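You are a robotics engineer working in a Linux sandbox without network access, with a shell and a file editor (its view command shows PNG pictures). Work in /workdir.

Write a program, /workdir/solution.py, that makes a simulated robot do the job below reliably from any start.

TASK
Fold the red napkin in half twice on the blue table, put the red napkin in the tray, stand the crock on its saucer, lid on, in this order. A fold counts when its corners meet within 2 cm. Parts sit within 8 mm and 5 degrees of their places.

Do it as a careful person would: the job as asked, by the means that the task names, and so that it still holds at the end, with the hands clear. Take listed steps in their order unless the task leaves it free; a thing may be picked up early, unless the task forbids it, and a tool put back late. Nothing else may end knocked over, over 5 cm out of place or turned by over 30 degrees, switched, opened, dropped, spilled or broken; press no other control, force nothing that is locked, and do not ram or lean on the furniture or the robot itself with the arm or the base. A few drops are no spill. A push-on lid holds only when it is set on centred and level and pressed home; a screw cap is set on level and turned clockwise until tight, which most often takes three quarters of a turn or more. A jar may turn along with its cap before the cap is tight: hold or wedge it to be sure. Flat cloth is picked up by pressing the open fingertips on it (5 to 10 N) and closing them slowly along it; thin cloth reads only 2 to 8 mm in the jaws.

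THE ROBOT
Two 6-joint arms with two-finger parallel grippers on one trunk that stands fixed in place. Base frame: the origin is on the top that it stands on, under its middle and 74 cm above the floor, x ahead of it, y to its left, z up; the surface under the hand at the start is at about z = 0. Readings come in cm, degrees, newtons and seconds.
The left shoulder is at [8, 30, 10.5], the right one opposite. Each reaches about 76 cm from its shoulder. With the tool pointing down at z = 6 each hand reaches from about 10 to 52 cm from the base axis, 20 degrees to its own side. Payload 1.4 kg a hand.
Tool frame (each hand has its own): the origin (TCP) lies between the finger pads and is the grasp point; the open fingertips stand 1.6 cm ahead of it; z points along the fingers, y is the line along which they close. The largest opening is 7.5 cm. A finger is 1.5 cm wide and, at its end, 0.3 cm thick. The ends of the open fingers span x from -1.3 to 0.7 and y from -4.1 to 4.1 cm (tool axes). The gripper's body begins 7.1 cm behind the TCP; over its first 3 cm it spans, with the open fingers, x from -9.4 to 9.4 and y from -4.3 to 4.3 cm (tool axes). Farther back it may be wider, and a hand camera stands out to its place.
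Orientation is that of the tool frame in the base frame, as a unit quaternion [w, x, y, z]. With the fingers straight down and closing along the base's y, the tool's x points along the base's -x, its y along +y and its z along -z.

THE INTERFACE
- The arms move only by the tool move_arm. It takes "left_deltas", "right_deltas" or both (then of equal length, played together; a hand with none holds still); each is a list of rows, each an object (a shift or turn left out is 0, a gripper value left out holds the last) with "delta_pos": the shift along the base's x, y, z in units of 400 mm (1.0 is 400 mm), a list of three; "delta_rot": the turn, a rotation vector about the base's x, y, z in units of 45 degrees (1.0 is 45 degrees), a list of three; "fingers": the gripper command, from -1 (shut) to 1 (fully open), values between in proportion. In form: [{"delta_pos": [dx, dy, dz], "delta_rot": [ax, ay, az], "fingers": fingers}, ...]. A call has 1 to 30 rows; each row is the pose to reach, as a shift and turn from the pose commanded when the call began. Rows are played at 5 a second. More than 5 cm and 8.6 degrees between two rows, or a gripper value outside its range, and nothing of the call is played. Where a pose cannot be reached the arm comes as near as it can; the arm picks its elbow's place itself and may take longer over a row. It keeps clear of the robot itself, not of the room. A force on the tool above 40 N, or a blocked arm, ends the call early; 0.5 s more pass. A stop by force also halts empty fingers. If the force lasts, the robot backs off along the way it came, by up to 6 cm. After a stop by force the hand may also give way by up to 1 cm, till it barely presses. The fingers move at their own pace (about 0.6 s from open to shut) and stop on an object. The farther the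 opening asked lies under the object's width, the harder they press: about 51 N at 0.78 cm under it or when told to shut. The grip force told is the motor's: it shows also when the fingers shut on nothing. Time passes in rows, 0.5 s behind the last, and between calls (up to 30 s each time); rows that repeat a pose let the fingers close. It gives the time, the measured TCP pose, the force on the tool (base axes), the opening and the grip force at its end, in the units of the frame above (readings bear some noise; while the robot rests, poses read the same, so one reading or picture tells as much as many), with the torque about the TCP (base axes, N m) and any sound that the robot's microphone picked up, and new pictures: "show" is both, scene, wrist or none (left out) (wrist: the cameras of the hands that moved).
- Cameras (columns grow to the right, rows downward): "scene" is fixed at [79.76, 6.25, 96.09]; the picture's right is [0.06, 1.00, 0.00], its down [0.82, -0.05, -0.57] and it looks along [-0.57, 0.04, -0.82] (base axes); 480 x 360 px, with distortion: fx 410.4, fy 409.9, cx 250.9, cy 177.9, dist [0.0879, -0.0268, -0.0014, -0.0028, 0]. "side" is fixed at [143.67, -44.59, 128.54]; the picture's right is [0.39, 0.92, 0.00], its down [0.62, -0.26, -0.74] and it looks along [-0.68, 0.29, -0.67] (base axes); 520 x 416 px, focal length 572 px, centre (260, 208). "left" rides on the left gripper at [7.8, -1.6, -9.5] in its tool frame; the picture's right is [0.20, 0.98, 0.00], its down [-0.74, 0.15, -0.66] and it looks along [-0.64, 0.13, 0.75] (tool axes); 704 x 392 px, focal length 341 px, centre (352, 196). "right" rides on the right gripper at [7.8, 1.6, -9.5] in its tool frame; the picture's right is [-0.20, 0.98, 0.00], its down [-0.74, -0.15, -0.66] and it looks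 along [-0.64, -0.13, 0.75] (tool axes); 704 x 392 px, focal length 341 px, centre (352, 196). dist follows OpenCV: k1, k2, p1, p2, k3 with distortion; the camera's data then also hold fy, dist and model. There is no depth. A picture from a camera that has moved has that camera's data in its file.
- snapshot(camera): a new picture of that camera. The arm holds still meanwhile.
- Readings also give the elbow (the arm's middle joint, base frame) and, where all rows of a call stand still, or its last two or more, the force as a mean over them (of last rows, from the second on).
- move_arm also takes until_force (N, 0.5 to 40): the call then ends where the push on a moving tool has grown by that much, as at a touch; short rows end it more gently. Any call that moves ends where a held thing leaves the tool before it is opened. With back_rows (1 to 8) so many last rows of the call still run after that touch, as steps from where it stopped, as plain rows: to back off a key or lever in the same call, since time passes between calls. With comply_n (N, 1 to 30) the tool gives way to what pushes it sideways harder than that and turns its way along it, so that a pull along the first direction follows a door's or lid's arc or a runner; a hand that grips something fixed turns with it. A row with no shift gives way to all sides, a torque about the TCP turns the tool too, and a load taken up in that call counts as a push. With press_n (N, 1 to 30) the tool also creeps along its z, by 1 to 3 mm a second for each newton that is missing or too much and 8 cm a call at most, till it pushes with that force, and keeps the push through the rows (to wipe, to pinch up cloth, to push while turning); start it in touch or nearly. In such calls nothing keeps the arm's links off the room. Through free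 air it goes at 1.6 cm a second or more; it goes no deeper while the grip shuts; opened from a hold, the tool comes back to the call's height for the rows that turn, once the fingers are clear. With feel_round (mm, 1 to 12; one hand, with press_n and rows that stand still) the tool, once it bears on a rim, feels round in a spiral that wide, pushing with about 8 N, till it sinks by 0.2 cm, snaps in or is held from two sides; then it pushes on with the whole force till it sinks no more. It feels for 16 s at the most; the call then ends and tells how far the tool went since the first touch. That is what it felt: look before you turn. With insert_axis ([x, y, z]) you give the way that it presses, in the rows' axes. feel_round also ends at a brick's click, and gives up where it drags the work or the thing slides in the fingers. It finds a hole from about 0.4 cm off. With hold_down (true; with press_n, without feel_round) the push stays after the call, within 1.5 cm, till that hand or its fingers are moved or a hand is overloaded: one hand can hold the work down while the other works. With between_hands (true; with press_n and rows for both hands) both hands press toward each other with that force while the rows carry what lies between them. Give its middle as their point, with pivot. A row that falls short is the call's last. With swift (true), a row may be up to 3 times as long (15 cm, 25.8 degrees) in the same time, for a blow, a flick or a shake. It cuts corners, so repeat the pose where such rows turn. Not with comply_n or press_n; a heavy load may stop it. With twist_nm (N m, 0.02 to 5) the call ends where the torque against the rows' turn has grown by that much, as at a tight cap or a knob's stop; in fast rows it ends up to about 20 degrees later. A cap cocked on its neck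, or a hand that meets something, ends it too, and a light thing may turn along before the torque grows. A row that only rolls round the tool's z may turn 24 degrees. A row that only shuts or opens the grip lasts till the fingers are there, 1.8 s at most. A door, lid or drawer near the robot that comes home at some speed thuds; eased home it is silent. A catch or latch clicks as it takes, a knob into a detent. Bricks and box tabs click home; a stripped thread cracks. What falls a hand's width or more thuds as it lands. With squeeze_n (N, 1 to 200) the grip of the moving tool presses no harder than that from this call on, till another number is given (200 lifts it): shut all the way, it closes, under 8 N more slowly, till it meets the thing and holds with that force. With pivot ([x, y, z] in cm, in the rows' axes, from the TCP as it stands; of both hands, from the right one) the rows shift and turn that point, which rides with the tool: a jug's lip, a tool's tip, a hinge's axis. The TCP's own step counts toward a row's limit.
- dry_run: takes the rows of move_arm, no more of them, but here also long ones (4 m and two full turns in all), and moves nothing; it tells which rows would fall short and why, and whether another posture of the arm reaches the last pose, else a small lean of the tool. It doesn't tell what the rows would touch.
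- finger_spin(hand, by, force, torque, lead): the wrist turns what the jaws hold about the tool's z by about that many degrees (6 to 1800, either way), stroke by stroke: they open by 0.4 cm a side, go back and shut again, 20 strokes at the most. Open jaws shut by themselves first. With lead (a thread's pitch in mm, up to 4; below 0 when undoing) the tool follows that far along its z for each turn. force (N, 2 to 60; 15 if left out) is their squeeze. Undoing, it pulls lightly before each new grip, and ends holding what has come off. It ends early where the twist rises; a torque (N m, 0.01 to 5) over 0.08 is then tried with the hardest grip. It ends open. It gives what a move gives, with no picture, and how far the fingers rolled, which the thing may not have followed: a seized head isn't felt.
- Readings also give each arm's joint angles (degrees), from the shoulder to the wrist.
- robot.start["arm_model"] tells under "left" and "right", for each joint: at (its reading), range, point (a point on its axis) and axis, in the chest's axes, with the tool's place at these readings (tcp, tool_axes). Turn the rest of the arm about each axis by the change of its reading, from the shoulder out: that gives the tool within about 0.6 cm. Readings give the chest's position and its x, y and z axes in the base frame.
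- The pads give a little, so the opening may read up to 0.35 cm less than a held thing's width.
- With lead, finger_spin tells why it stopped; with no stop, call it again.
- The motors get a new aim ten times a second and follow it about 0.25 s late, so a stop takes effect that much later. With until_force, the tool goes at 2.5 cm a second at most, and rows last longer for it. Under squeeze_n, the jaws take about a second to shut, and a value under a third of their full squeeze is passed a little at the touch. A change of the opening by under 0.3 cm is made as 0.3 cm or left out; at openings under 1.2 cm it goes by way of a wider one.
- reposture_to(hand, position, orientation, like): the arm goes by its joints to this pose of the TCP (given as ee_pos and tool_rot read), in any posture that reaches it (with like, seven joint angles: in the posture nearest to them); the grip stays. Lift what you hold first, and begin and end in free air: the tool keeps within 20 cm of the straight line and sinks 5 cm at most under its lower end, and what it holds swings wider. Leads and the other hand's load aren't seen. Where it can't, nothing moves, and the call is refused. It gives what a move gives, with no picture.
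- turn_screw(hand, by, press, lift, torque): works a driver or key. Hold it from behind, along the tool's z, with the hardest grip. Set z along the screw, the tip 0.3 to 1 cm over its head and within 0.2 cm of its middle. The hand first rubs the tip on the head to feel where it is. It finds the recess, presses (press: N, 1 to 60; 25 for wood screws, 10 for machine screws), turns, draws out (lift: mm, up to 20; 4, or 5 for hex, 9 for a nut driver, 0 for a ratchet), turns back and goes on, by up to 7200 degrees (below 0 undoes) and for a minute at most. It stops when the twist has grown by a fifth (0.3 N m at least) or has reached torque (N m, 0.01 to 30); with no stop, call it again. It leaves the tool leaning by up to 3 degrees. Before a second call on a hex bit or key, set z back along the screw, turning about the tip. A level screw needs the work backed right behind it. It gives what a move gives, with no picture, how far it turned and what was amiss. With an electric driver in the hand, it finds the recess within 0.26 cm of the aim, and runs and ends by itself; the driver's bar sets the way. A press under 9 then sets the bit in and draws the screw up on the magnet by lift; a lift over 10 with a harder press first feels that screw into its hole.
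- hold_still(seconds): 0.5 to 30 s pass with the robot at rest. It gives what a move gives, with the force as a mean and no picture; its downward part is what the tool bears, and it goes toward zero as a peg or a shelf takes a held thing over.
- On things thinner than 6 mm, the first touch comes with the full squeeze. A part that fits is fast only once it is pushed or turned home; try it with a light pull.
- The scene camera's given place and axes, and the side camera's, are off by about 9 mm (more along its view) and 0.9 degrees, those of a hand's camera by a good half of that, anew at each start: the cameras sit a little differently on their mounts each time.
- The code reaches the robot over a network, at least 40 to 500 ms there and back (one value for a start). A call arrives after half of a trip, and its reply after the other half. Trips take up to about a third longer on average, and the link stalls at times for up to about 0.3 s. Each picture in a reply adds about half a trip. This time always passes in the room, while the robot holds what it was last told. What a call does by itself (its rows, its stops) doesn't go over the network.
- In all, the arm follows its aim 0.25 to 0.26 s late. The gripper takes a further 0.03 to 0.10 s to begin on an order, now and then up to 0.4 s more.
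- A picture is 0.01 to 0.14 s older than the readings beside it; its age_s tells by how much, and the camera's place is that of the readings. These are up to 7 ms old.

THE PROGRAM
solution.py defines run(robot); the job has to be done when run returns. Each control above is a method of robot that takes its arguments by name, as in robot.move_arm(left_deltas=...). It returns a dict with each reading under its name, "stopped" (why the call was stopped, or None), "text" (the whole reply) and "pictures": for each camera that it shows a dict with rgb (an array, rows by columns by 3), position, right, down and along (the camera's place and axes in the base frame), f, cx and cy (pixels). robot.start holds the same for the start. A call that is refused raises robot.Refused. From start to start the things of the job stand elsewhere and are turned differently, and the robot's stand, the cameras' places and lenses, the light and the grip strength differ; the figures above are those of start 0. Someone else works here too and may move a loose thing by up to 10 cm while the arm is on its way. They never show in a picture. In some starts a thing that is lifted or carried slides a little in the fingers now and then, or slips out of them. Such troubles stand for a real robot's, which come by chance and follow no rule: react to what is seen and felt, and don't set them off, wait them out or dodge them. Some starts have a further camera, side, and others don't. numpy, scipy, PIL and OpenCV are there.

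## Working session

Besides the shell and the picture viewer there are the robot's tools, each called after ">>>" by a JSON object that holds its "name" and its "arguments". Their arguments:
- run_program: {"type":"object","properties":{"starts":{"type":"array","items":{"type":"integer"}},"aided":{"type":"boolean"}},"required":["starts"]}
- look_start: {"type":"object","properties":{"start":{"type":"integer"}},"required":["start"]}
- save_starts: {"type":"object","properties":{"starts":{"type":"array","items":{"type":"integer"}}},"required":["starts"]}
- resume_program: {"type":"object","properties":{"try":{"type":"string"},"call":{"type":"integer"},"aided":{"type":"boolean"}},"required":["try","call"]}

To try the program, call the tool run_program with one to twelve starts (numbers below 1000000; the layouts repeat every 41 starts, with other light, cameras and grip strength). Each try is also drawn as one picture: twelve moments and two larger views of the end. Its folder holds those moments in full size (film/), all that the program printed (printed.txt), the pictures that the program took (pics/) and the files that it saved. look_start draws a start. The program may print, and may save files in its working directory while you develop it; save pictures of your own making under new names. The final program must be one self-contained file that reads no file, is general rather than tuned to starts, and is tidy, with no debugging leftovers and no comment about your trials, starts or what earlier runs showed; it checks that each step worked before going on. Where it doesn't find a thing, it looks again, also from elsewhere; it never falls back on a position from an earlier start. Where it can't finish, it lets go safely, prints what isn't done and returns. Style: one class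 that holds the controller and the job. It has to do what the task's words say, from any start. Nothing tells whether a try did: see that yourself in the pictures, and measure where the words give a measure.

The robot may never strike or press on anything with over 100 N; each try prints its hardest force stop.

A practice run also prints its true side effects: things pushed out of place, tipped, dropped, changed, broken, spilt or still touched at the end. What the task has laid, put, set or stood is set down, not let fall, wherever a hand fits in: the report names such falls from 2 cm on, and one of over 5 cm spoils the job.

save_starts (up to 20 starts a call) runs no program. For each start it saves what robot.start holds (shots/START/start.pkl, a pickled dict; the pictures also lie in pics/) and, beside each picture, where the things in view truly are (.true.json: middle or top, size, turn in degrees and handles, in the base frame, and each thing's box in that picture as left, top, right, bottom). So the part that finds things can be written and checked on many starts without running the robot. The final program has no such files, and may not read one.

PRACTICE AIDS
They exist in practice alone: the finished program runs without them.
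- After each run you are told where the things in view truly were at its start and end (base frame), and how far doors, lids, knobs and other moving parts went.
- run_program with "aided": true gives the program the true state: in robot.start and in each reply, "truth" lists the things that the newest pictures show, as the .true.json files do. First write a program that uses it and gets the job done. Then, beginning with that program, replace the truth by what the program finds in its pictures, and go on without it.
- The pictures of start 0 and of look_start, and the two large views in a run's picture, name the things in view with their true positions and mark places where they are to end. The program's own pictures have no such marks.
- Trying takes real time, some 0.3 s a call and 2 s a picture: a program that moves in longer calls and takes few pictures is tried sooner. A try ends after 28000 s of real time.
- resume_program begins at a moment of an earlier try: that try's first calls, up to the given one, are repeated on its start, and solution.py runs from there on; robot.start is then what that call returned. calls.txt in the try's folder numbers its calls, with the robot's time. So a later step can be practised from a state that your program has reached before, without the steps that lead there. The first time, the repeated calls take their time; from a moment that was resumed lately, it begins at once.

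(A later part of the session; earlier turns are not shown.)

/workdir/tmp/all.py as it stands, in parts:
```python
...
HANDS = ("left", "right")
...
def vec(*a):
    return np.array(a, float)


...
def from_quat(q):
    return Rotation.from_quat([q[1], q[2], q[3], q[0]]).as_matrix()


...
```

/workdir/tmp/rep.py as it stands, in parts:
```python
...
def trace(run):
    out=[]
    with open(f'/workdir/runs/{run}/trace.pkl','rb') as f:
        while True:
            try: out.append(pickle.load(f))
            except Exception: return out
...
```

```bash
cd /workdir; awk '/^\[2[5-9][0-9] /' runs/061_start1878/log.txt | cut -c1-260 | sed -n 1,60p
```

```text
[251 356s]  > smooth (([36.1, 23.9] [-0.6, -0.8]) ([39.8, -7.1] [-0.8, 0.6]))
[265 374s]  map area 501 box [[36.1, 24.0], [20.2, 22.8], [23.4, -8.8], [39.1, -7.2]] sides [15.95 31.8  15.87 31.35] blunt [0.4  0.42 0.58 0.7 ] ragged 0.42
[265 374s]     nap  [[36.0, 23.7, 0.1], [36.1, 23.3, 0.9], [38.6, -7.0, 0.3], [39.0, -6.7, 0.1]] 0.51 1.2 sides 0.9 0.5 | 30.4 30.5 diag 30.8 30.2
[265 374s]  P doubled mapped 0.9 [ 0.4 -0.1  0.9  0.1] [-0.3  0.4  0.3  0.1]
[265 374s]  P  misfit 0 0.27 top [0.32 0.02] sides [16.  31.8 15.9 31.4] ragged 0.4
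[265 374s]  P  misfit 3 0.44 top [-0.06  0.55] sides [16.  31.8 15.9 31.4] ragged 0.4
[265 374s] < square_up [[36.1, 24.0], [20.2, 22.8], [23.4, -8.8], [39.1, -7.2]]
[265 374s] > fold_again [[36.1, 24.0], [20.2, 22.8], [23.4, -8.8], [39.1, -7.2]] [-0.3, 0.9, 0.9, -0.3]
[275 389s]  pinch left [28.3, 21.9] at [28.67 19.09  0.03] op 6.0 y [-0.1, 1.0, -0.0] z [0.0, -0.0, -1.0] w 0.31 corner 1 at 4.9
[276 389s]  followed [[-0.1, 0.9], [0.0, 1.1]]
[278 391s]  followed [[-0.1, 0.9], [-0.1, 0.9]]
[280 394s]  let_go {'left': '[31.3, -2.8, 2.3]'}
[280 394s]     nap held [[33.9, -1.2, 5.6], [34.6, 0.2, 3.7], [38.4, -6.1, 0.3], [38.9, -6.0, 0.1]] 0.24 5.6 sides 2.5 0.5 | 8.1 8.8 diag 8.5 8.4
[284 397s]  P quartered unstroked 8.5 [-0.2  0.5  0.2] [6.2 3.1 1.7] [5.  4.  5.7] A z 0.1 top 5.8
[284 397s]  > smooth (([31.1, -6.1] [-0.1, 1.0]))
[293 409s]  P quartered unstroked 5.4 [-0.2  0.5  0.1] [3.5 2.8 2.1] [1.9 2.9 4.1] A z 0.1 top 4.2
[293 409s]  > smooth (([39.0, -6.3] [-0.8, 0.6]))
```

```bash
cd /workdir; cat > tmp/k1.py <<'E'
exec(open('/workdir/tmp/rep.py').read())
import re
for a in sys.argv[1:]:
    run,lo,hi=a.split(':'); run=glob.glob(f'/workdir/runs/{run[:3]}_start{run[4:]}')[0].split('/')[-1]
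    print(run)
    for t in trace(run):
        if t[0]=='move' and int(lo)<=t[1]<=int(hi):
            s=t[3]; n=[x for x in s.get('truth',[]) if x['name']=='red napkin']
            h=min(HANDS,key=lambda h:s[h+'_ee_pos'][2]); R=from_quat(s[h+'_tool_rot'])
            print(t[1],f"{s['time']:.0f}",h[0],np.round(vec(*s[h+'_ee_pos'])+1.6*R[:,2],1),'y',np.round(R[:,1],1),'w',s[h+'_width'],'Fz',s[h+'_force'][2],n and n[0]['own_corners'])
E
python3 tmp/k1.py 061_1878:268:284 061_1915:232:249
```

```text
061_start1878
268 380 l [28.4 22.6  9.3] y [-0.  1. -0.] w 5.99 Fz 3.5 [[36.0, 23.7, 0.1], [36.1, 23.3, 0.9], [38.6, -7.0, 0.3], [39.0, -6.7, 0.1]]
269 381 l [28.6 22.5  2.7] y [-0.  1. -0.] w 5.99 Fz 3.3 [[36.0, 23.7, 0.1], [36.1, 23.3, 0.9], [38.6, -7.0, 0.3], [39.0, -6.7, 0.1]]
270 382 l [28.3 22.5  2.2] y [-0.  1.  0.] w 5.99 Fz -0.2 [[36.0, 23.7, 0.1], [36.1, 23.3, 0.9], [38.6, -7.0, 0.3], [39.0, -6.7, 0.1]]
271 383 l [28.3 22.4  2.2] y [-0.  1.  0.] w 5.99 Fz -0.2 [[36.0, 23.7, 0.1], [36.1, 23.3, 0.9], [38.6, -7.0, 0.3], [39.0, -6.7, 0.1]]
272 385 l [28.5 22.4  0. ] y [-0.  1.  0.] w 5.99 Fz 5.7 [[36.0, 23.7, 0.1], [36.1, 23.3, 0.9], [38.6, -7.0, 0.3], [39.0, -6.7, 0.1]]
273 385 l [28.5 22.4  0. ] y [-0.  1.  0.] w 5.99 Fz 8.6 [[36.0, 23.7, 0.1], [36.1, 23.3, 0.9], [38.6, -7.0, 0.3], [39.1, -6.7, 0.1]]
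274 388 l [28.4 19.9  0. ] y [-0.  1. -0.] w 0.34 Fz 8.9 [[32.1, 22.8, 1.2], [32.0, 22.5, 1.5], [38.4, -6.1, 0.3], [38.9, -6.0, 0.1]]
275 389 l [28.6 18.7  2.1] y [-0.  1. -0.] w 0.31 Fz -5.6 [[32.0, 21.6, 3.0], [32.0, 21.4, 3.2], [38.4, -6.1, 0.3], [38.9, -6.0, 0.1]]
277 391 l [30.6  8.8  9.5] y [-0.   1.   0.2] w 0.31 Fz -2.5 [[33.1, 10.9, 11.3], [33.3, 10.8, 10.6], [38.4, -6.1, 0.3], [38.9, -6.0, 0.1]]
279 393 l [31.9 -1.6  2.7] y [-0.1  1.   0.3] w 0.31 Fz -3.4 [[34.0, -0.8, 5.7], [34.7, 0.6, 3.7], [38.4, -6.1, 0.3], [38.9, -6.0, 0.1]]
280 394 l [31.9 -2.1  2.5] y [-0.1  1.   0.3] w 0.31 Fz -3.0 [[33.9, -1.2, 5.6], [34.6, 0.2, 3.7], [38.4, -6.1, 0.3], [38.9, -6.0, 0.1]]
281 395 l [31.8 -2.   2.6] y [-0.1  1.   0.3] w 3.0 Fz -2.0 [[33.7, 0.3, 5.5], [35.4, 0.2, 1.9], [38.4, -6.2, 0.3], [38.9, -6.0, 0.1]]
282 396 l [31.9 -3.  10.4] y [-0.1  1.   0.1] w 3.0 Fz -1.9 [[34.5, -1.4, 5.8], [35.2, -0.1, 1.8], [38.4, -6.2, 0.3], [38.9, -6.0, 0.1]]
283 397 l [31.8 -3.  10.4] y [-0.1  1.   0.1] w 0.0 Fz 2.0 [[34.5, -1.4, 5.8], [35.2, -0.1, 1.8], [38.4, -6.2, 0.3], [38.9, -6.0, 0.1]]
061_start1915
233 349 r [28.   5.2  9.3] y [-0.1  1.   0. ] w 5.99 Fz -5.1 [[36.4, 5.7, 0.3], [38.1, -25.1, 0.1], [37.9, -25.8, 0.1], [36.6, 5.4, 0.4]]
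234 350 r [28.3  5.4  3.3] y [-0.1  1.   0. ] w 5.99 Fz 2.9 [[36.4, 5.7, 0.3], [38.1, -25.1, 0.1], [37.9, -25.8, 0.1], [36.6, 5.4, 0.4]]
235 351 r [28.4  5.2  2.9] y [-0.  1. -0.] w 5.99 Fz 1.5 [[36.4, 5.7, 0.3], [38.1, -25.1, 0.1], [37.9, -25.8, 0.1], [36.6, 5.4, 0.4]]
236 351 r [28.3  4.9  2.5] y [-0.  1. -0.] w 5.99 Fz -1.2 [[36.4, 5.7, 0.3], [38.1, -25.1, 0.1], [37.9, -25.8, 0.1], [36.6, 5.4, 0.4]]
237 353 r [28.6  5.1  0.5] y [-0.  1. -0.] w 5.99 Fz 10.3 [[36.4, 5.7, 0.3], [38.1, -25.1, 0.1], [37.9, -25.8, 0.1], [36.6, 5.4, 0.4]]
238 356 r [28.7  3.6  0.5] y [-0.   1.   0.1] w 0.32 Fz 6.9 [[35.0, 6.4, 0.1], [38.0, -24.3, 0.1], [37.8, -24.9, 0.1], [35.5, 6.0, 0.6]]
239 357 r [28.3  0.7  1.3] y [-0.  1. -0.] w 0.32 Fz -4.2 [[33.8, 4.1, 0.1], [38.3, -24.5, 0.1], [38.1, -25.1, 0.1], [34.6, 3.7, 0.5]]
241 359 r [ 29.7 -10.6  10. ] y [-0.1  1.   0.3] w 0.3 Fz 0.8 [[35.1, -7.1, 9.9], [38.3, -24.5, 0.1], [38.1, -25.1, 0.1], [35.6, -7.5, 9.8]]
243 361 r [ 30.8 -22.2   2.6] y [-0.1  0.9  0.5] w 0.3 Fz 2.2 [[36.6, -18.5, 4.2], [38.3, -24.5, 0.1], [38.1, -25.2, 0.1], [37.1, -18.9, 4.2]]
244 362 r [ 30.7 -22.2   2.6] y [-0.1  0.9  0.5] w 0.3 Fz 2.8 [[36.6, -18.5, 4.2], [38.3, -24.5, 0.1], [38.1, -25.2, 0.1], [37.1, -18.9, 4.2]]
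245 363 r [ 30.4 -22.2   2.3] y [-0.1  0.9  0.5] w 0.3 Fz 2.3 [[36.4, -18.7, 3.7], [38.3, -24.5, 0.1], [38.1, -25.2, 0.1], [36.8, -19.1, 3.7]]
246 364 r [ 30.3 -22.1   2.3] y [-0.1  0.9  0.5] w 3.0 Fz 0.9 [[37.9, -21.6, 3.7], [38.3, -24.6, 0.1], [38.1, -25.3, 0.1], [38.1, -21.8, 3.4]]
247 365 r [ 30.3 -24.   10.3] y [-0.1  0.9  0.5] w 3.0 Fz -3.2 [[38.6, -25.0, 1.1], [38.3, -24.6, 0.1], [38.1, -25.3, 0.1], [38.5, -25.4, 1.1]]
248 366 r [ 30.3 -24.   10.3] y [-0.1  0.9  0.5] w 0.0 Fz -2.5 [[38.6, -25.0, 1.2], [38.3, -24.6, 0.1], [38.1, -25.3, 0.1], [38.5, -25.4, 1.1]]
```

```bash
cd /workdir; for d in runs/0{2[7-9],[345][0-9]}_*; do echo "== $d $(head -1 $d/log.txt | cut -c1-80)"; grep -h " P \|pinch " $d/log.txt | cut -c1-150 | sed 's/  */ /g' | head -4; done | cut -c1-150 | head -150
```

```text
== runs/027_start1804 [0 278s] resume 026_start1804:206 0
[9 287s] P before (2.0, 2.5) [0. 0. 0.8] [1.6 1. 0.1] [1.8 1.6 0.2] [1.5 1.1 0.2] top 2.2
[16 296s] P down (2.0, 2.5) [0. 0. 0.8] [1.6 1. 0.1] [1.8 1.6 0.2] [1.5 1.1 0.2] top 2.2
[19 298s] P pushed (2.0, 2.5) [0. 0. 0.8] [1.6 1. 0.1] [1.8 1.6 0.3] [1.5 1.1 0.2] top 2.2
[21 300s] P shut (2.0, 2.5) [0. 0. 0.8] [1.6 1. 0.1] [1.8 1.6 0.2] [1.5 1.1 0.2] top 2.2
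== runs/028_start1804 [0 278s] resume 026_start1804:206 0
[9 287s] P before (2.0, 2.5) [0. 0. 0.8] [1.6 1. 0.1] [1.8 1.6 0.2] [1.5 1.1 0.2] top 2.2
[20 302s] P pushed (1.9, 2.5) [0. 0. 0.8] [1.5 1. 0.1] [1.7 1.7 0.3] [1.4 1.1 0.2] top 2.2
[22 304s] P shut (1.9, 2.4) [0. 0. 0.8] [1.5 1. 0.1] [1.7 1.6 0.3] [1.4 1.1 0.2] top 2.2
[24 305s] P lifted (1.9, 2.5) [0. 0. 0.8] [1.5 1. 0.1] [1.7 1.7 0.3] [1.4 1.1 0.2] top 2.2
== runs/029_start1804 [0 278s] resume 026_start1804:206 0
[9 287s] P before (2.0, 2.5) [0. 0. 0.8] [1.6 1. 0.1] [1.8 1.6 0.2] [1.5 1.1 0.2] top 2.2
== runs/030_start1804 [0 278s] resume 026_start1804:206 0
[8 287s] P before (2.0, 2.5) [0. 0. 0.8] [1.6 1. 0.1] [1.8 1.6 0.2] [1.5 1.1 0.2] top 2.2
== runs/031_start1804 [0 278s] resume 026_start1804:206 0
[8 287s] P before (2.0, 2.5) [0. 0. 0.8] [1.6 1. 0.1] [1.8 1.6 0.2] [1.5 1.1 0.2] top 2.2
[18 302s] P lifted (1.9, 2.5) [0. 0. 0.8] [1.5 0.9 0.1] [1.8 1.6 0.3] [1.5 1. 0.2] top 3.3
[21 315s] P held (3.1, 3.9) [0. 0. 2.] [0.8 0.4 0.7] [1.1 3.5 0.7] [-0.3 0.7 0.9] top 4.1
[27 320s] P tray (3.0, 4.3) [0. 0. 1.4] [1. 1.1 0.7] [1.1 4.1 0.7] [-0.1 1.2 0.8] top 5.2
== runs/032_start1804 [0 278s] resume 026_start1804:206 0
[8 287s] P before (2.0, 2.5) [0. 0. 0.8] [1.6 1. 0.1] [1.8 1.6 0.2] [1.5 1.1 0.2] top 2.2
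[18 300s] P lifted (1.9, 2.6) [0. 0. 0.7] [1.5 1.5 0.1] [1.7 1.9 0.3] [1.4 1.2 0.1] top 4.6
[20 306s] P held (2.7, 5.8) [0. 0. 1.5] [1.8 0.2 0.7] [3. 4.9 0.7] [1.8 2.5 0.7] top 5.4
[28 315s] P tray (2.6, 5.7) [0. 0. 1.5] [1.7 0.2 0.7] [3. 4.8 0.7] [1.8 2.5 0.7] top 2.8
== runs/033_start1804 [0 278s] resume 026_start1804:206 0
[8 287s] P before (2.0, 2.5) [0. 0. 0.8] [1.6 1. 0.1] [1.8 1.6 0.2] [1.5 1.1 0.2] top 2.2
[16 306s] pinch left [32.3, 10.3] at [34.78 11. 0.24] op 5.0 y [1.0, 0.3, 0.0] z [0.0, 0.0, -1.0] w 0.16 corner 2 at 15.1
[17 306s] P lifted (3.2, 5.2) [0. 0. 0.7] [1.6 1.1 0.1] [1.4 5. 0.1] [1.1 1.8 0.2] top 3.9
[19 311s] P held (6.8, 8.2) [0. 0. 1.4] [2. 0.4 0.7] [5. 6.5 0.7] [1.2 0.8 0.8] top 3.8
== runs/034_start1804 [0 278s] resume 026_start1804:206 0
[8 287s] P before (2.0, 2.5) [0. 0. 0.8] [1.6 1. 0.1] [1.8 1.6 0.2] [1.5 1.1 0.2] top 2.2
[16 299s] pinch left [33.0, 9.7] at [33.58 7.35 0.25] op 5.0 y [-0.3, 1.0, -0.1] z [0.0, -0.1, -1.0] w 0.18 corner 2 at 14.2
[17 299s] P lifted (2.7, 4.9) [0. 0. 0.8] [1.4 1.1 0.1] [2.2 4.3 0.1] [1.4 1.7 0.1] top 3.7
[19 304s] P held (5.1, 7.1) [0. 0. 1.4] [1.7 0.6 0.7] [4.4 5.5 0.7] [1.7 1.2 0.7] top 4.1
== runs/035_start1804 [0 278s] resume 026_start1804:206 0
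[8 287s] P before (2.0, 2.5) [0. 0. 0.8] [1.6 1. 0.1] [1.8 1.6 0.2] [1.5 1.1 0.2] top 2.2
[16 299s] pinch left [33.1, 9.7] at [33.74 7.18 0.26] op 5.0 y [-0.3, 1.0, -0.1] z [0.0, -0.1, -1.0] w 0.18 corner 2 at 14.1
[17 299s] P lifted (2.3, 4.0) [0. 0. 0.8] [1.6 0.9 0.1] [2.2 3.3 0.1] [1.5 1.1 0.2] top 4.5
[19 305s] P held (4.2, 5.6) [0. 0. 1.4] [1.9 0.4 0.7] [3.6 4.2 0.7] [1.3 0.7 0.8] top 5.5
== runs/036_start1804 [0 278s] resume 026_start1804:206 0
[8 287s] P before (2.0, 2.5) [0. 0. 0.8] [1.6 1. 0.1] [1.8 1.6 0.2] [1.5 1.1 0.2] top 2.2
[16 299s] pinch left [32.9, 10.5] at [33.22 8.86 0.23] op 3.5 y [-0.3, 1.0, -0.1] z [0.0, -0.1, -1.0] w 0.0 corner 0 at 15.4
[17 299s] P lifted (2.0, 2.5) [0. 0. 0.8] [1.6 1. 0.1] [1.8 1.6 0.2] [1.5 1.1 0.2] top 2.2
== runs/037_start1804 [0 278s] resume 026_start1804:206 0
[8 287s] P before (2.0, 2.5) [0. 0. 0.8] [1.6 1. 0.1] [1.8 1.6 0.2] [1.5 1.1 0.2] top 2.2
[16 299s] pinch left [33.0, 10.1] at [33.45 8.12 0.24] op 4.2 y [-0.3, 1.0, -0.1] z [0.0, -0.1, -1.0] w 0.0 corner 2 at 14.8
[17 299s] P lifted (1.9, 2.5) [0. 0. 0.8] [1.5 0.9 0.1] [1.7 1.7 0.2] [1.5 1.1 0.2] top 2.2
== runs/038_start1804 [0 278s] resume 026_start1804:206 0
[8 287s] P before (2.0, 2.5) [0. 0. 0.8] [1.6 1. 0.1] [1.8 1.6 0.2] [1.5 1.1 0.2] top 2.2
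[36 315s] P table (1.8, 2.1) [0. 0. 0.5] [1.4 1.1 0.1] [1.3 0.9 0.8] [1.6 1.3 0.1] top 2.1
[45 330s] pinch left [33.4, 8.5] at [33.8 6.03 0.25] op 5.0 y [-0.2, 1.0, -0.1] z [0.0, -0.1, -1.0] w 0.18 corner 2 at 14.0
== runs/039_start1804 [0 278s] resume 026_start1804:206 0
[8 287s] P before (2.0, 2.5) [0. 0. 0.8] [1.6 1. 0.1] [1.8 1.6 0.2] [1.5 1.1 0.2] top 2.2
[18 303s] pinch left [33.1, 9.7] at [33.72 7.4 0.23] op 5.0 y [-0.3, 1.0, -0.1] z [0.0, -0.1, -1.0] w 0.18 corner 2 at 14.5
== runs/040_start1804 [0 278s] resume 026_start1804:206 0
[8 287s] P before (2.0, 2.5) [0. 0. 0.8] [1.6 1. 0.1] [1.8 1.6 0.2] [1.5 1.1 0.2] top 2.2
[17 301s] pinch left [37.1, 2.6] at [36.23 6.25 0.23] op 7.5 y [-0.2, 1.0, 0.0] z [0.0, 0.0, -1.0] w 0.29 corner 2 at 6.5
[19 301s] P pinched (2.5, 3.5) [0. 0. 1.3] [ 1.9 -1.1 0.1] [0.9 2.2 0.3] [1.1 1.4 0.2] top 4.5
[22 302s] P lifted (6.3, 8.6) [0. 0. 2.9] [ 2.9 -4.8 0.1] [1.7 1. 6.3] [1.1 1.4 4.9] top 11.9
== runs/041_start1804 [0 278s] resume 026_start1804:206 0
[9 287s] P before (2.0, 2.5) [44. -2.8 0.1] [42.4 -3.8 0.8] [43.9 -2.7 0.2] [44.2 -2.2 0.2]
[17 300s] pinch left [33.1, 9.7] at [33.61 7.3 0.24] op 5.0 y [-0.3, 1.0, -0.1] z [0.0, -0.1, -1.0] w 0.18 corner 2 at 14.1
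[18 305s] P tip [37.72 51.78 2.77]
[25 311s] P tray (3.8, 5.3) [42.5 36.1 0.7] [40.6 36.1 1.5] [42.2 36.5 0.8] [44.7 39.4 0.7]
== runs/042_start1804 [0 278s] resume 026_start1804:206 0
[9 287s] P before (2.0, 2.5) [44. -2.8 0.1] [42.4 -3.8 0.8] [43.9 -2.7 0.2] [44.2 -2.2 0.2]
[18 300s] pinch left [42.3, -1.8] at [39.83 -0.24 0.25] op 6.0 y [-0.8, 0.5, 0.1] z [-0.1, -0.0, -1.0] w 0.29 corner 3 at 0.3
[20 300s] P pinched (3.2, 7.0) [44.1 -3.1 0.1] [42.5 -3.9 0.9] [39.2 -0.2 1.1] [40.2 1.4 3.7]
[22 304s] P hung (10.2, 28.5) [25.3 20.1 3. ] [34.2 15.1 2.5] [24.2 9.1 26.5] [24.2 11.3 28.9]
== runs/043_start1804 [0 278s] resume 026_start1804:206 0
[9 287s] P before (2.0, 2.5) [44. -2.8 0.1] [42.4 -3.8 0.8] [43.9 -2.7 0.2] [44.2 -2.2 0.2]
[16 298s] P force [8.1, -3.3, 15.6] [42.4 -1.93 0.22] [ 0.11 -0.01 -0.99]
[17 300s] P force [4.2, 0.1, 13.2] [41.4 -1.67 0.17] [ 0.13 -0.09 -0.99]
[18 301s] pinch left [42.3, -1.8] at [39.88 -0.32 0.22] op 6.0 y [-0.8, 0.5, 0.0] z [-0.1, -0.1, -1.0] w 0.18 corner 2 at 0.8
== runs/044_start1804 [0 278s] resume 026_start1804:206 0
[9 287s] P before (2.0, 2.5) [44. -2.8 0.1] BCD uv [-0.6 1.8 0.8] [0.1 0.1 0.2] [ 0.5 -0.3 0.2] top 2.2
[18 301s] pinch left [36.0, -3.5] at [35.31 -0.53 0.25] op 6.0 y [-0.2, 1.0, 0.0] z [-0.0, 0.0, -1.0] w 0.78 corner 0 at 5.9
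[19 301s] P pinched (3.1, 3.3) [41.5 -3.3 0.8] BCD uv [1.3 1.6 3.1] [ 1.8 -0.6 2.9] [ 2.2 -1.4 2.9] top 4.3
[21 303s] P pulled (2.7, 5.0) [43.2 -3.4 0.1] BCD uv [-0.5 2.1 1.7] [ 0.9 -0.1 3.4] [ 2.3 -1. 4.4] top 5.5
== runs/045_start1804 [0 278s] resume 026_start1804:206 0
[9 287s] P before (2.0, 2.5) [44. -2.8 0.1] [42.4 -3.8 0.8] [43.9 -2.7 0.2] [44.2 -2.2 0.2]
[15 297s] P force [2.3, -2.3, 10.1] [36.28 -3.58 0.26] [-0.03 0.02 -1. ]
[16 299s] P force [1.3, -3.5, 7.7] [35.96 -2.2 0.28] [-0.04 -0.04 -1. ]
[17 300s] pinch left [36.2, -3.4] at [35.69 -0.64 0.26] op 6.0 y [-0.2, 1.0, 0.0] z [-0.0, 0.0, -1.0] w 0.44 corner 0 at 4.4
== runs/046_start1804 [0 278s] resume 026_start1804:206 0
[9 287s] P before (2.0, 2.5) [44. -2.8 0.1] [42.4 -3.8 0.8] [43.9 -2.7 0.2] [44.2 -2.2 0.2]
[15 296s] P force [8.2, -7.4, 12.0] [36.38 -3.7 0.27] [-0.03 0.01 -1. ]
[16 298s] P force [4.6, -5.2, 9.5] [36.21 -2.35 0.29] [-0.06 -0.05 -1. ]
[17 299s] pinch left [36.2, -3.5] at [35.82 -0.75 0.27] op 6.0 y [-0.2, 1.0, 0.0] z [-0.0, 0.0, -1.0] w 0.31 corner 0 at 4.3
== runs/047_start1804 [0 278s] resume 026_start1804:206 0
[9 287s] P before (2.0, 2.5) [44. -2.8 0.1] [42.4 -3.8 0.8] [43.9 -2.7 0.2] [44.2 -2.2 0.2]
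[16 297s] P force [3.7, -4.3, 10.6] [36.06 -3.7 0.39] [-0.13 0.07 -0.99]
[17 300s] P force [2.4, -4.9, 9.9] [36.05 -2.64 0.34] [-0.15 0. -0.99]
[18 301s] pinch left [36.3, -3.5] at [35.5 -0.76 0.39] op 6.0 y [-0.2, 1.0, 0.1] z [0.1, 0.1, -1.0] w 0.29 corner 0 at 4.3
== runs/048_start1804 [0 164s] resume 026_start1804:114 1
[20 189s] pinch right [22.5, -2.4] at [24.04 -0.94 0.18] op 4.0 y [-0.8, -0.6, -0.0] z [0.0, 0.0, -1.0] w 0.16 corner 0 at 0.2
[20 189s] pinch left [23.4, 27.0] at [24.58 25.5 0.24] op 4.0 y [0.6, -0.8, 0.0] z [0.1, 0.0, -1.0] w 0.16 corner 3 at 1.3
[30 201s] P fold (1.4, 30.9) [52.7 26.3 0.1] [52.9 25.8 0.5] [50.8 -4.5 0.8] [52. -4.6 0.1] top 1.4
[46 221s] P smooth (1.2, 30.2) [52.7 26.1 0.2] [52.9 25.6 0.5] [51.5 -4.1 0.6] [52.6 -4. 0.1] top 1.4
== runs/049_start1804 [0 278s] resume 026_start1804:206 0
[9 287s] P before (2.0, 2.5) [44. -2.8 0.1] BCD uv [-0.6 1.8 0.8] [0.1 0.1 0.2] [ 0.5 -0.3 0.2] top 2.2
[17 306s] pinch left [32.3, 10.1] at [34.76 10.72 0.27] op 5.0 y [1.0, 0.3, 0.0] z [0.0, 0.0, -1.0] w 0.18 corner 2 at 15.8
[19 306s] P lifted (2.0, 3.5) [43. -2.4 0.1] BCD uv [-0.6 1.8 0.7] [0.4 0.1 0.2] [ 1.9 -0.6 0.4] top 4.2
[23 311s] P held (2.5, 4.2) [40.6 34.5 0.7] BCD uv [-0. 2.1 1.3] [0.3 0.3 0.8] [ 2.1 -1.5 0.8] top 4.7
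== runs/050_start1804 [0 278s] resume 026_start1804:206 0
[9 287s] P before (2.0, 2.5) [44. -2.8 0.1] BCD uv [-0.6 1.8 0.8] [0.1 0.1 0.2] [ 0.5 -0.3 0.2] top 2.2
[17 301s] pinch left [32.2, 10.7] at [34.58 11.36 0.22] op 5.0 y [1.0, 0.3, 0.0] z [0.0, 0.0, -1.0] w 0.0 corner 0 at 18.8
[19 301s] P lifted (1.9, 2.4) [44. -3.6 0.1] BCD uv [-0.4 1.7 0.8] [ 0.1 -0. 0.2] [ 0.5 -0.4 0.3] top 2.2
== runs/051_start1804 [0 278s] resume 026_start1804:206 0
[9 287s] P before (2.0, 2.5) [44. -2.8 0.1] BCD uv [-0.6 1.8 0.8] [0.1 0.1 0.2] [ 0.5 -0.3 0.2] top 2.2
[17 306s] pinch left [32.3, 10.3] at [34.75 10.92 0.26] op 5.0 y [1.0, 0.3, 0.0] z [0.0, 0.0, -1.0] w 0.0 corner 2 at 15.7
[19 306s] P lifted (2.9, 4.9) [44. -2.7 0.1] BCD uv [-0.6 1.8 0.8] [0.7 0.1 0.2] [ 3.5 -0.7 0.1] top 3.8
== runs/052_start1804 [0 164s] resume 026_start1804:114 1
[20 198s] pinch right [22.7, -2.3] at [24.25 -1.03 0.17] op 4.0 y [-0.7, -0.7, -0.0] z [0.0, 0.0, -1.0] w 0.21 corner 0 at 0.4
[20 198s] pinch left [23.4, 27.0] at [24.57 25.51 0.21] op 4.0 y [0.7, -0.8, 0.0] z [0.1, 0.0, -1.0] w 0.16 corner 3 at 0.2
[57 247s] P doubled (1.3, 29.1) [40.5 27.1 0.2] [39.6 27.1 1.1] [42.2 -1.5 0.8] [42.7 -1.8 0.1] top 1.9
[64 259s] pinch left [32.0, 26.4] at [32.13 23.51 0.1 ] op 6.0 y [-0.0, 1.0, -0.0] z [0.0, -0.0, -1.0] w 0.29 corner 2 at 5.5
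== runs/053_start1804 [0 164s] resume 026_start1804:114 1
[20 194s] pinch right [22.5, -2.1] at [24.11 -0.79 0.18] op 4.0 y [-0.8, -0.6, -0.0] z [0.0, 0.0, -1.0] w 0.16 corner 0 at 0.3
[20 194s] pinch left [23.4, 27.0] at [24.68 25.6 0.22] op 4.0 y [0.7, -0.8, 0.0] z [0.1, 0.0, -1.0] w 0.16 corner 3 at 0.3
[60 243s] P doubled (1.2, 29.8) [37.3 28.5 0.1] [37.2 28.2 0.9] [42.7 -0.5 0.8] [43.7 -0.6 0.1] top 1.4
[68 255s] pinch left [29.4, 26.3] at [30.2 23.43 0.17] op 6.0 y [-0.1, 1.0, -0.0] z [0.0, -0.0, -1.0] w 0.47 corner 2 at 6.7
== runs/054_start1804 [0 164s] resume 026_start1804:114 1
[21 190s] pinch right [22.5, -2.4] at [24.25 -0.63 0.21] op 4.0 y [-0.8, -0.6, -0.0] z [0.0, 0.0, -1.0] w 0.18 corner 0 at 0.3
[21 190s] pinch left [23.4, 27.0] at [24.55 25.54 0.26] op 4.0 y [0.7, -0.8, 0.0] z [0.1, 0.0, -1.0] w 0.16 corner 3 at 0.2
[61 241s] P doubled (1.6, 30.1) [40.8 29.4 0.1] [40.5 28.6 1.1] [44.2 -0.3 1. ] [45.5 -0.3 0.1] top 1.6
[68 253s] pinch left [37.1, -0.6] at [36.89 1.95 0.13] op 6.0 y [-0.2, 1.0, 0.0] z [-0.0, 0.0, -1.0] w 0.26 corner 0 at 5.6
== runs/055_start1804 [0 278s] resume 026_start1804:206 0
[9 287s] P before (2.0, 2.5) [44. -2.8 0.1] BCD uv [-0.6 1.8 0.8] [0.1 0.1 0.2] [ 0.5 -0.3 0.2] top 2.2
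[17 300s] pinch left [31.7, -4.3] at [31.19 -1.59 0.3 ] op 6.0 y [-0.2, 1.0, 0.1] z [-0.0, 0.1, -1.0] w 0.34 corner 0 at 9.6
[19 300s] P pinched (2.6, 3.7) [42.8 -2.7 0.1] BCD uv [0.9 2.6 2.6] [0.4 0.7 0.9] [ 0.8 -0.1 1.5] top 3.5
[22 306s] P carried (4.6, 6.3) [20.1 19.2 0.1] BCD uv [-0.5 -3.5 5.3] [-0.2 -1.9 4.2] [-0.7 -1.6 4.4] top 7.1
== runs/056_start1804 [0 278s] resume 026_start1804:206 0
[9 287s] P before (2.0, 2.5) [44. -2.8 0.1] [42.4 -3.8 0.8] [43.9 -2.7 0.2] [44.2 -2.2 0.2] 2.2
[9 287s] P slack 23.797287477772414 edge [32.23 10.73] inner [ 0.26 -0.97]
[11 291s] P hold 5.412781053480326 [ 0. 0.5 -0.87] [0.27 0.83 0.48]
[24 308s] P pushed (1.9, 2.6) [44.2 -1.9 0.1] [42.7 -3. 0.6] [44.2 -1.8 0.2] [44.5 -1.2 0.3] 2.1
== runs/057_start1804 [0 278s] resume 026_start1804:206 0
[9 287s] P before (2.0, 2.5) A [44. -2.8 0.1] uv [-0.6 1.8 0.8] [0.1 0.1 0.2] [ 0.5 -0.3 0.2] 2.2 148
[9 287s] P corner [24.92 8.81] [25.31 8.34] [ 0.85 -0.53]
[17 306s] pinch left [27.3, 7.3] at [29.31 10.46 0.14] op 7.5 y [0.5, 0.9, 0.0] z [0.0, 0.0, -1.0] w 0.49 corner 0 at 17.9
[18 306s] P lifted (1.9, 3.1) A [42.8 -1.7 0.1] uv [-0.8 1.8 0.5] [0.3 0.2 0.2] [ 1.1 -0.7 0.6] 4.1 148
== runs/058_start1804 [0 278s] resume 026_start1804:206 0
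[9 287s] P before (2.0, 2.5) A [44. -2.8 0.1] uv [-0.6 1.8 0.8] [0.1 0.1 0.2] [ 0.5 -0.3 0.2] 2.2 148
[9 287s] P corner [24.99 8.8 ] [25.56 8.59] [ 0.85 -0.53]
[18 306s] pinch left [26.4, 7.9] at [28.1 10.24 0.18] op 6.0 y [0.5, 0.8, 0.0] z [0.0, 0.0, -1.0] w 0.26 corner 0 at 19.0
[19 306s] P lifted (1.9, 2.7) A [43. -2. 0.1] uv [-0.8 1.8 0.6] [0.2 0.3 0.2] [ 0.9 -0.3 0.5] 3.6 148
== runs/059_start1804 [0 278s] resume 026_start1804:206 0
[9 287s] P before (2.0, 2.5) A [44. -2.8 0.1] uv [-0.6 1.8 0.8] [0.1 0.1 0.2] [ 0.5 -0.3 0.2] 2.2 148
[29 323s] pinch left [38.0, 15.1] at [39.81 17.85 -0.02] op 6.5 y [0.5, 0.8, 0.0] z [0.0, 0.0, -1.0] w 0.39 corner 0 at 18.2
```

```bash
cd /workdir; sed -n 1,45p dev/x9.py | cut -c1-170; echo ......; sed -n 10,92p dev/x11.py | cut -c1-170 | grep -n "VAR\|variant\|mode\|%\|pinch\|grip" ; echo .....; grep -n "VAR\|variant\|mode\|%\|pinch\|grip" dev/x12.py dev/x14.py dev/x17.py dev/x30.py | cut -c1-190; ls -d dev_bak*
```

```text
def fold_end(j, box):
    hand = j.near
    j.rest(j.far)
    a, b = (box[0] + box[1]) / 2, (box[2] + box[3]) / 2
    tray = j.places["tray"][:2]
    if np.linalg.norm(a - tray) < np.linalg.norm(b - tray):
        a, b = b, a
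    for a, b in ((a, b), (b, a)):
        way = unit(b - a)
        R = j.stance(hand, a + 2.6 * way, way, 4.5, askew=10)
        if R is not None and j.stance(hand, b - 4 * way, way, 4.5, askew=10) is not None:
            break
    else:
        raise Unfinished("end out of reach")
    spot = j.pinch({hand: (a + 2.6 * way, R)}, 4.5, within=0.15)[hand]
    goal = b - 2.6 * way
    arc = ((0.15, 7), (0.4, 12), (0.65, 11), (0.9, 4.5), (1, 1.8))
    path = [vec(*(spot[:2] + (goal - spot[:2]) * s), z) for s, z in arc]
    j.carry({hand: path}, {hand: R}, step=2.2)
    j.settle({hand: (path[-1] - 1.6 * j.pose(hand)[1][:, 2], j.true(hand, j.aimed(hand))[1])}, tries=2)
    j.look(hand)
    j.let_go([hand], 3.0)
    return j.folded(vec(*(0.75 * b + 0.25 * a), 0), vec(*way, 0), SIDE / 2, 1.0)


def meet(j):
    C = np.array(j.truth["red napkin"]["own_corners"])
    D = np.linalg.norm(C[:, None] - C[None], axis=2)
    return round(min(max(D[0, 1], D[2, 3]), max(D[1, 2], D[3, 0])), 1), round(D.max(), 1)


def experiment(j):
    k = int(os.getcwd().split("start")[-1]) // 41
    j.is_neat = lambda *a: j.log("neat", Job.is_neat(j, *a)) or True
    j.EVEN = 1.35
    carry, mapper = j.carry, j.map_napkin

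    def spy_carry(ways, turns, step=4.0, rest=0):
        carry(ways, turns, step, rest)
        if j.folding:
            j.look("scene"); j.nap("carry " + brief({h: j.tip(h) for h in ways}) + f" w {[j.width(h) for h in ways]}")

    def spy_map(*a, **kw):
......
6:    layout = int(os.getcwd().split("start")[-1]) % 41
48:    redo = k % 2
52:            box, grips = j.spread()
54:            j.PATH, j.HEIGHT, j.WIPE = (k + k // 4) % 2, (0.9, 2.3)[k // 2 % 2], (0, 3)[k % 3 == 0 or k % 12 in (1, 10)]
55:            j.ROUTE = "hang" if layout in (17, 29, 32) or k // 2 % 2 else "drag"
56:            j.log("variant", j.PATH, j.HEIGHT, j.WIPE, j.ROUTE)
58:            box = j.fold_once(box, grips)
.....
dev/x12.py:15:    mapper, over, release, folded, pinch = j.map_napkin, j.carry_over, j.release, j.folded, j.pinch
dev/x12.py:45:        ev("over", spots=spots, starts=starts, ends=ends, short=short, w={h: j.width(h) for h in spots}, variant=(j.OPENING, j.HEIGHT), before=before["call"])
dev/x12.py:64:            j.OPENING, j.HEIGHT, j.ROUTE = (4.0, 5.2)[k % 2], (2.3, 3.2)[k // 2 % 2], (None, "hang")[k % 3 == 0]
dev/x12.py:65:            box, grips = j.spread()
dev/x12.py:67:            j.log("variant", j.OPENING, j.HEIGHT, j.ROUTE)
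dev/x12.py:70:            box = j.fold_once(box, grips)
dev/x14.py:5:    mapper, release, pinch, folded = j.map_napkin, j.release, j.pinch, j.folded
dev/x14.py:28:    def spy_pinch(grips, *a, **kw):
dev/x14.py:30:            ev(j, "pinch", grips={h: tuple(g) for h, g in grips.items()})
dev/x14.py:31:        r = pinch(grips, *a, **kw)
dev/x14.py:36:            pairs(j, "pinched")
dev/x14.py:37:            ev(j, "pinched", spots=r, w={h: j.width(h) for h in r}, tips={h: j.tip(h) for h in r})
dev/x14.py:39:    j.check, j.map_napkin, j.release, j.pinch, j.folding = check, spy_map, spy_release, spy_pinch, False
dev/x14.py:44:            j.WIDE, j.EDGE = (4.5, 6.0)[k % 2], (3.6, 6.0, 4.6)[k % 3]
dev/x14.py:45:            grips = j.spread()
dev/x14.py:47:            j.log("variant", j.WIDE, j.EDGE)
dev/x14.py:49:            ev(j, "flat", variant=(j.WIDE, j.EDGE))
dev/x14.py:50:            box = j.fold_once(grips)
dev/x17.py:5:    mapper, release, pinch, stroke = j.map_napkin, j.release, j.pinch, j.stroke
dev/x17.py:13:        short = np.array([(pattern(shape, box, c) - m + 0.6) % CHECK - 0.6 for c, m in marks.items()])
dev/x17.py:33:    def spy_stroke(grips):
dev/x17.py:34:        stroke(grips)
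dev/x17.py:36:            note("stroked", grips={h: tuple(g) for h, g in grips.items()})
dev/x17.py:38:    def spy_pinch(grips, *a, **kw):
dev/x17.py:39:        r = pinch(grips, *a, **kw)
dev/x17.py:43:            note("pinched", spots=r, w={h: j.width(h) for h in r}, tips={h: j.tip(h) for h in r}, grips={h: tuple(g) for h, g in grips.items()})
dev/x17.py:45:    j.check, j.map_napkin, j.release, j.pinch, j.stroke, j.folding = check, spy_map, spy_release, spy_pinch, spy_stroke, False
dev/x17.py:50:            shape, square, grips = j.spread()
dev/x17.py:53:            j.KIND, j.GRIP = (("edge", 5.0), ("corner", 4.5), ("edge", 6.5))[k % 3]
dev/x17.py:54:            j.TILT = (30, 55)[k % 2]
dev/x17.py:55:            j.log("variant", j.KIND, j.GRIP, j.TILT)
dev/x17.py:57:            ev(j, "flat", box=square, marks=marks, variant=(j.KIND, j.GRIP, j.TILT))
dev/x17.py:58:            guess = j.fold_once(square, grips)
dev/x30.py:7:        print("".join(l[:190].rstrip() + "\n" for l in open("log.txt") if " P " in l or "pinch" in l or "!" in l and "joint 6" not in l or "variant" in l))
dev/x30.py:33:    box = j.fold_once(square, j.side_grips(shape, j.side_corners(shape, NEAR)))
dev/x30.py:46:        note("pinched")
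dev_bak014
dev_bak015
dev_bak016
dev_bak017
dev_bak018
dev_bak022
dev_bak024
dev_bak025
dev_bak037
dev_bak053
dev_bak060
dev_bak061
```

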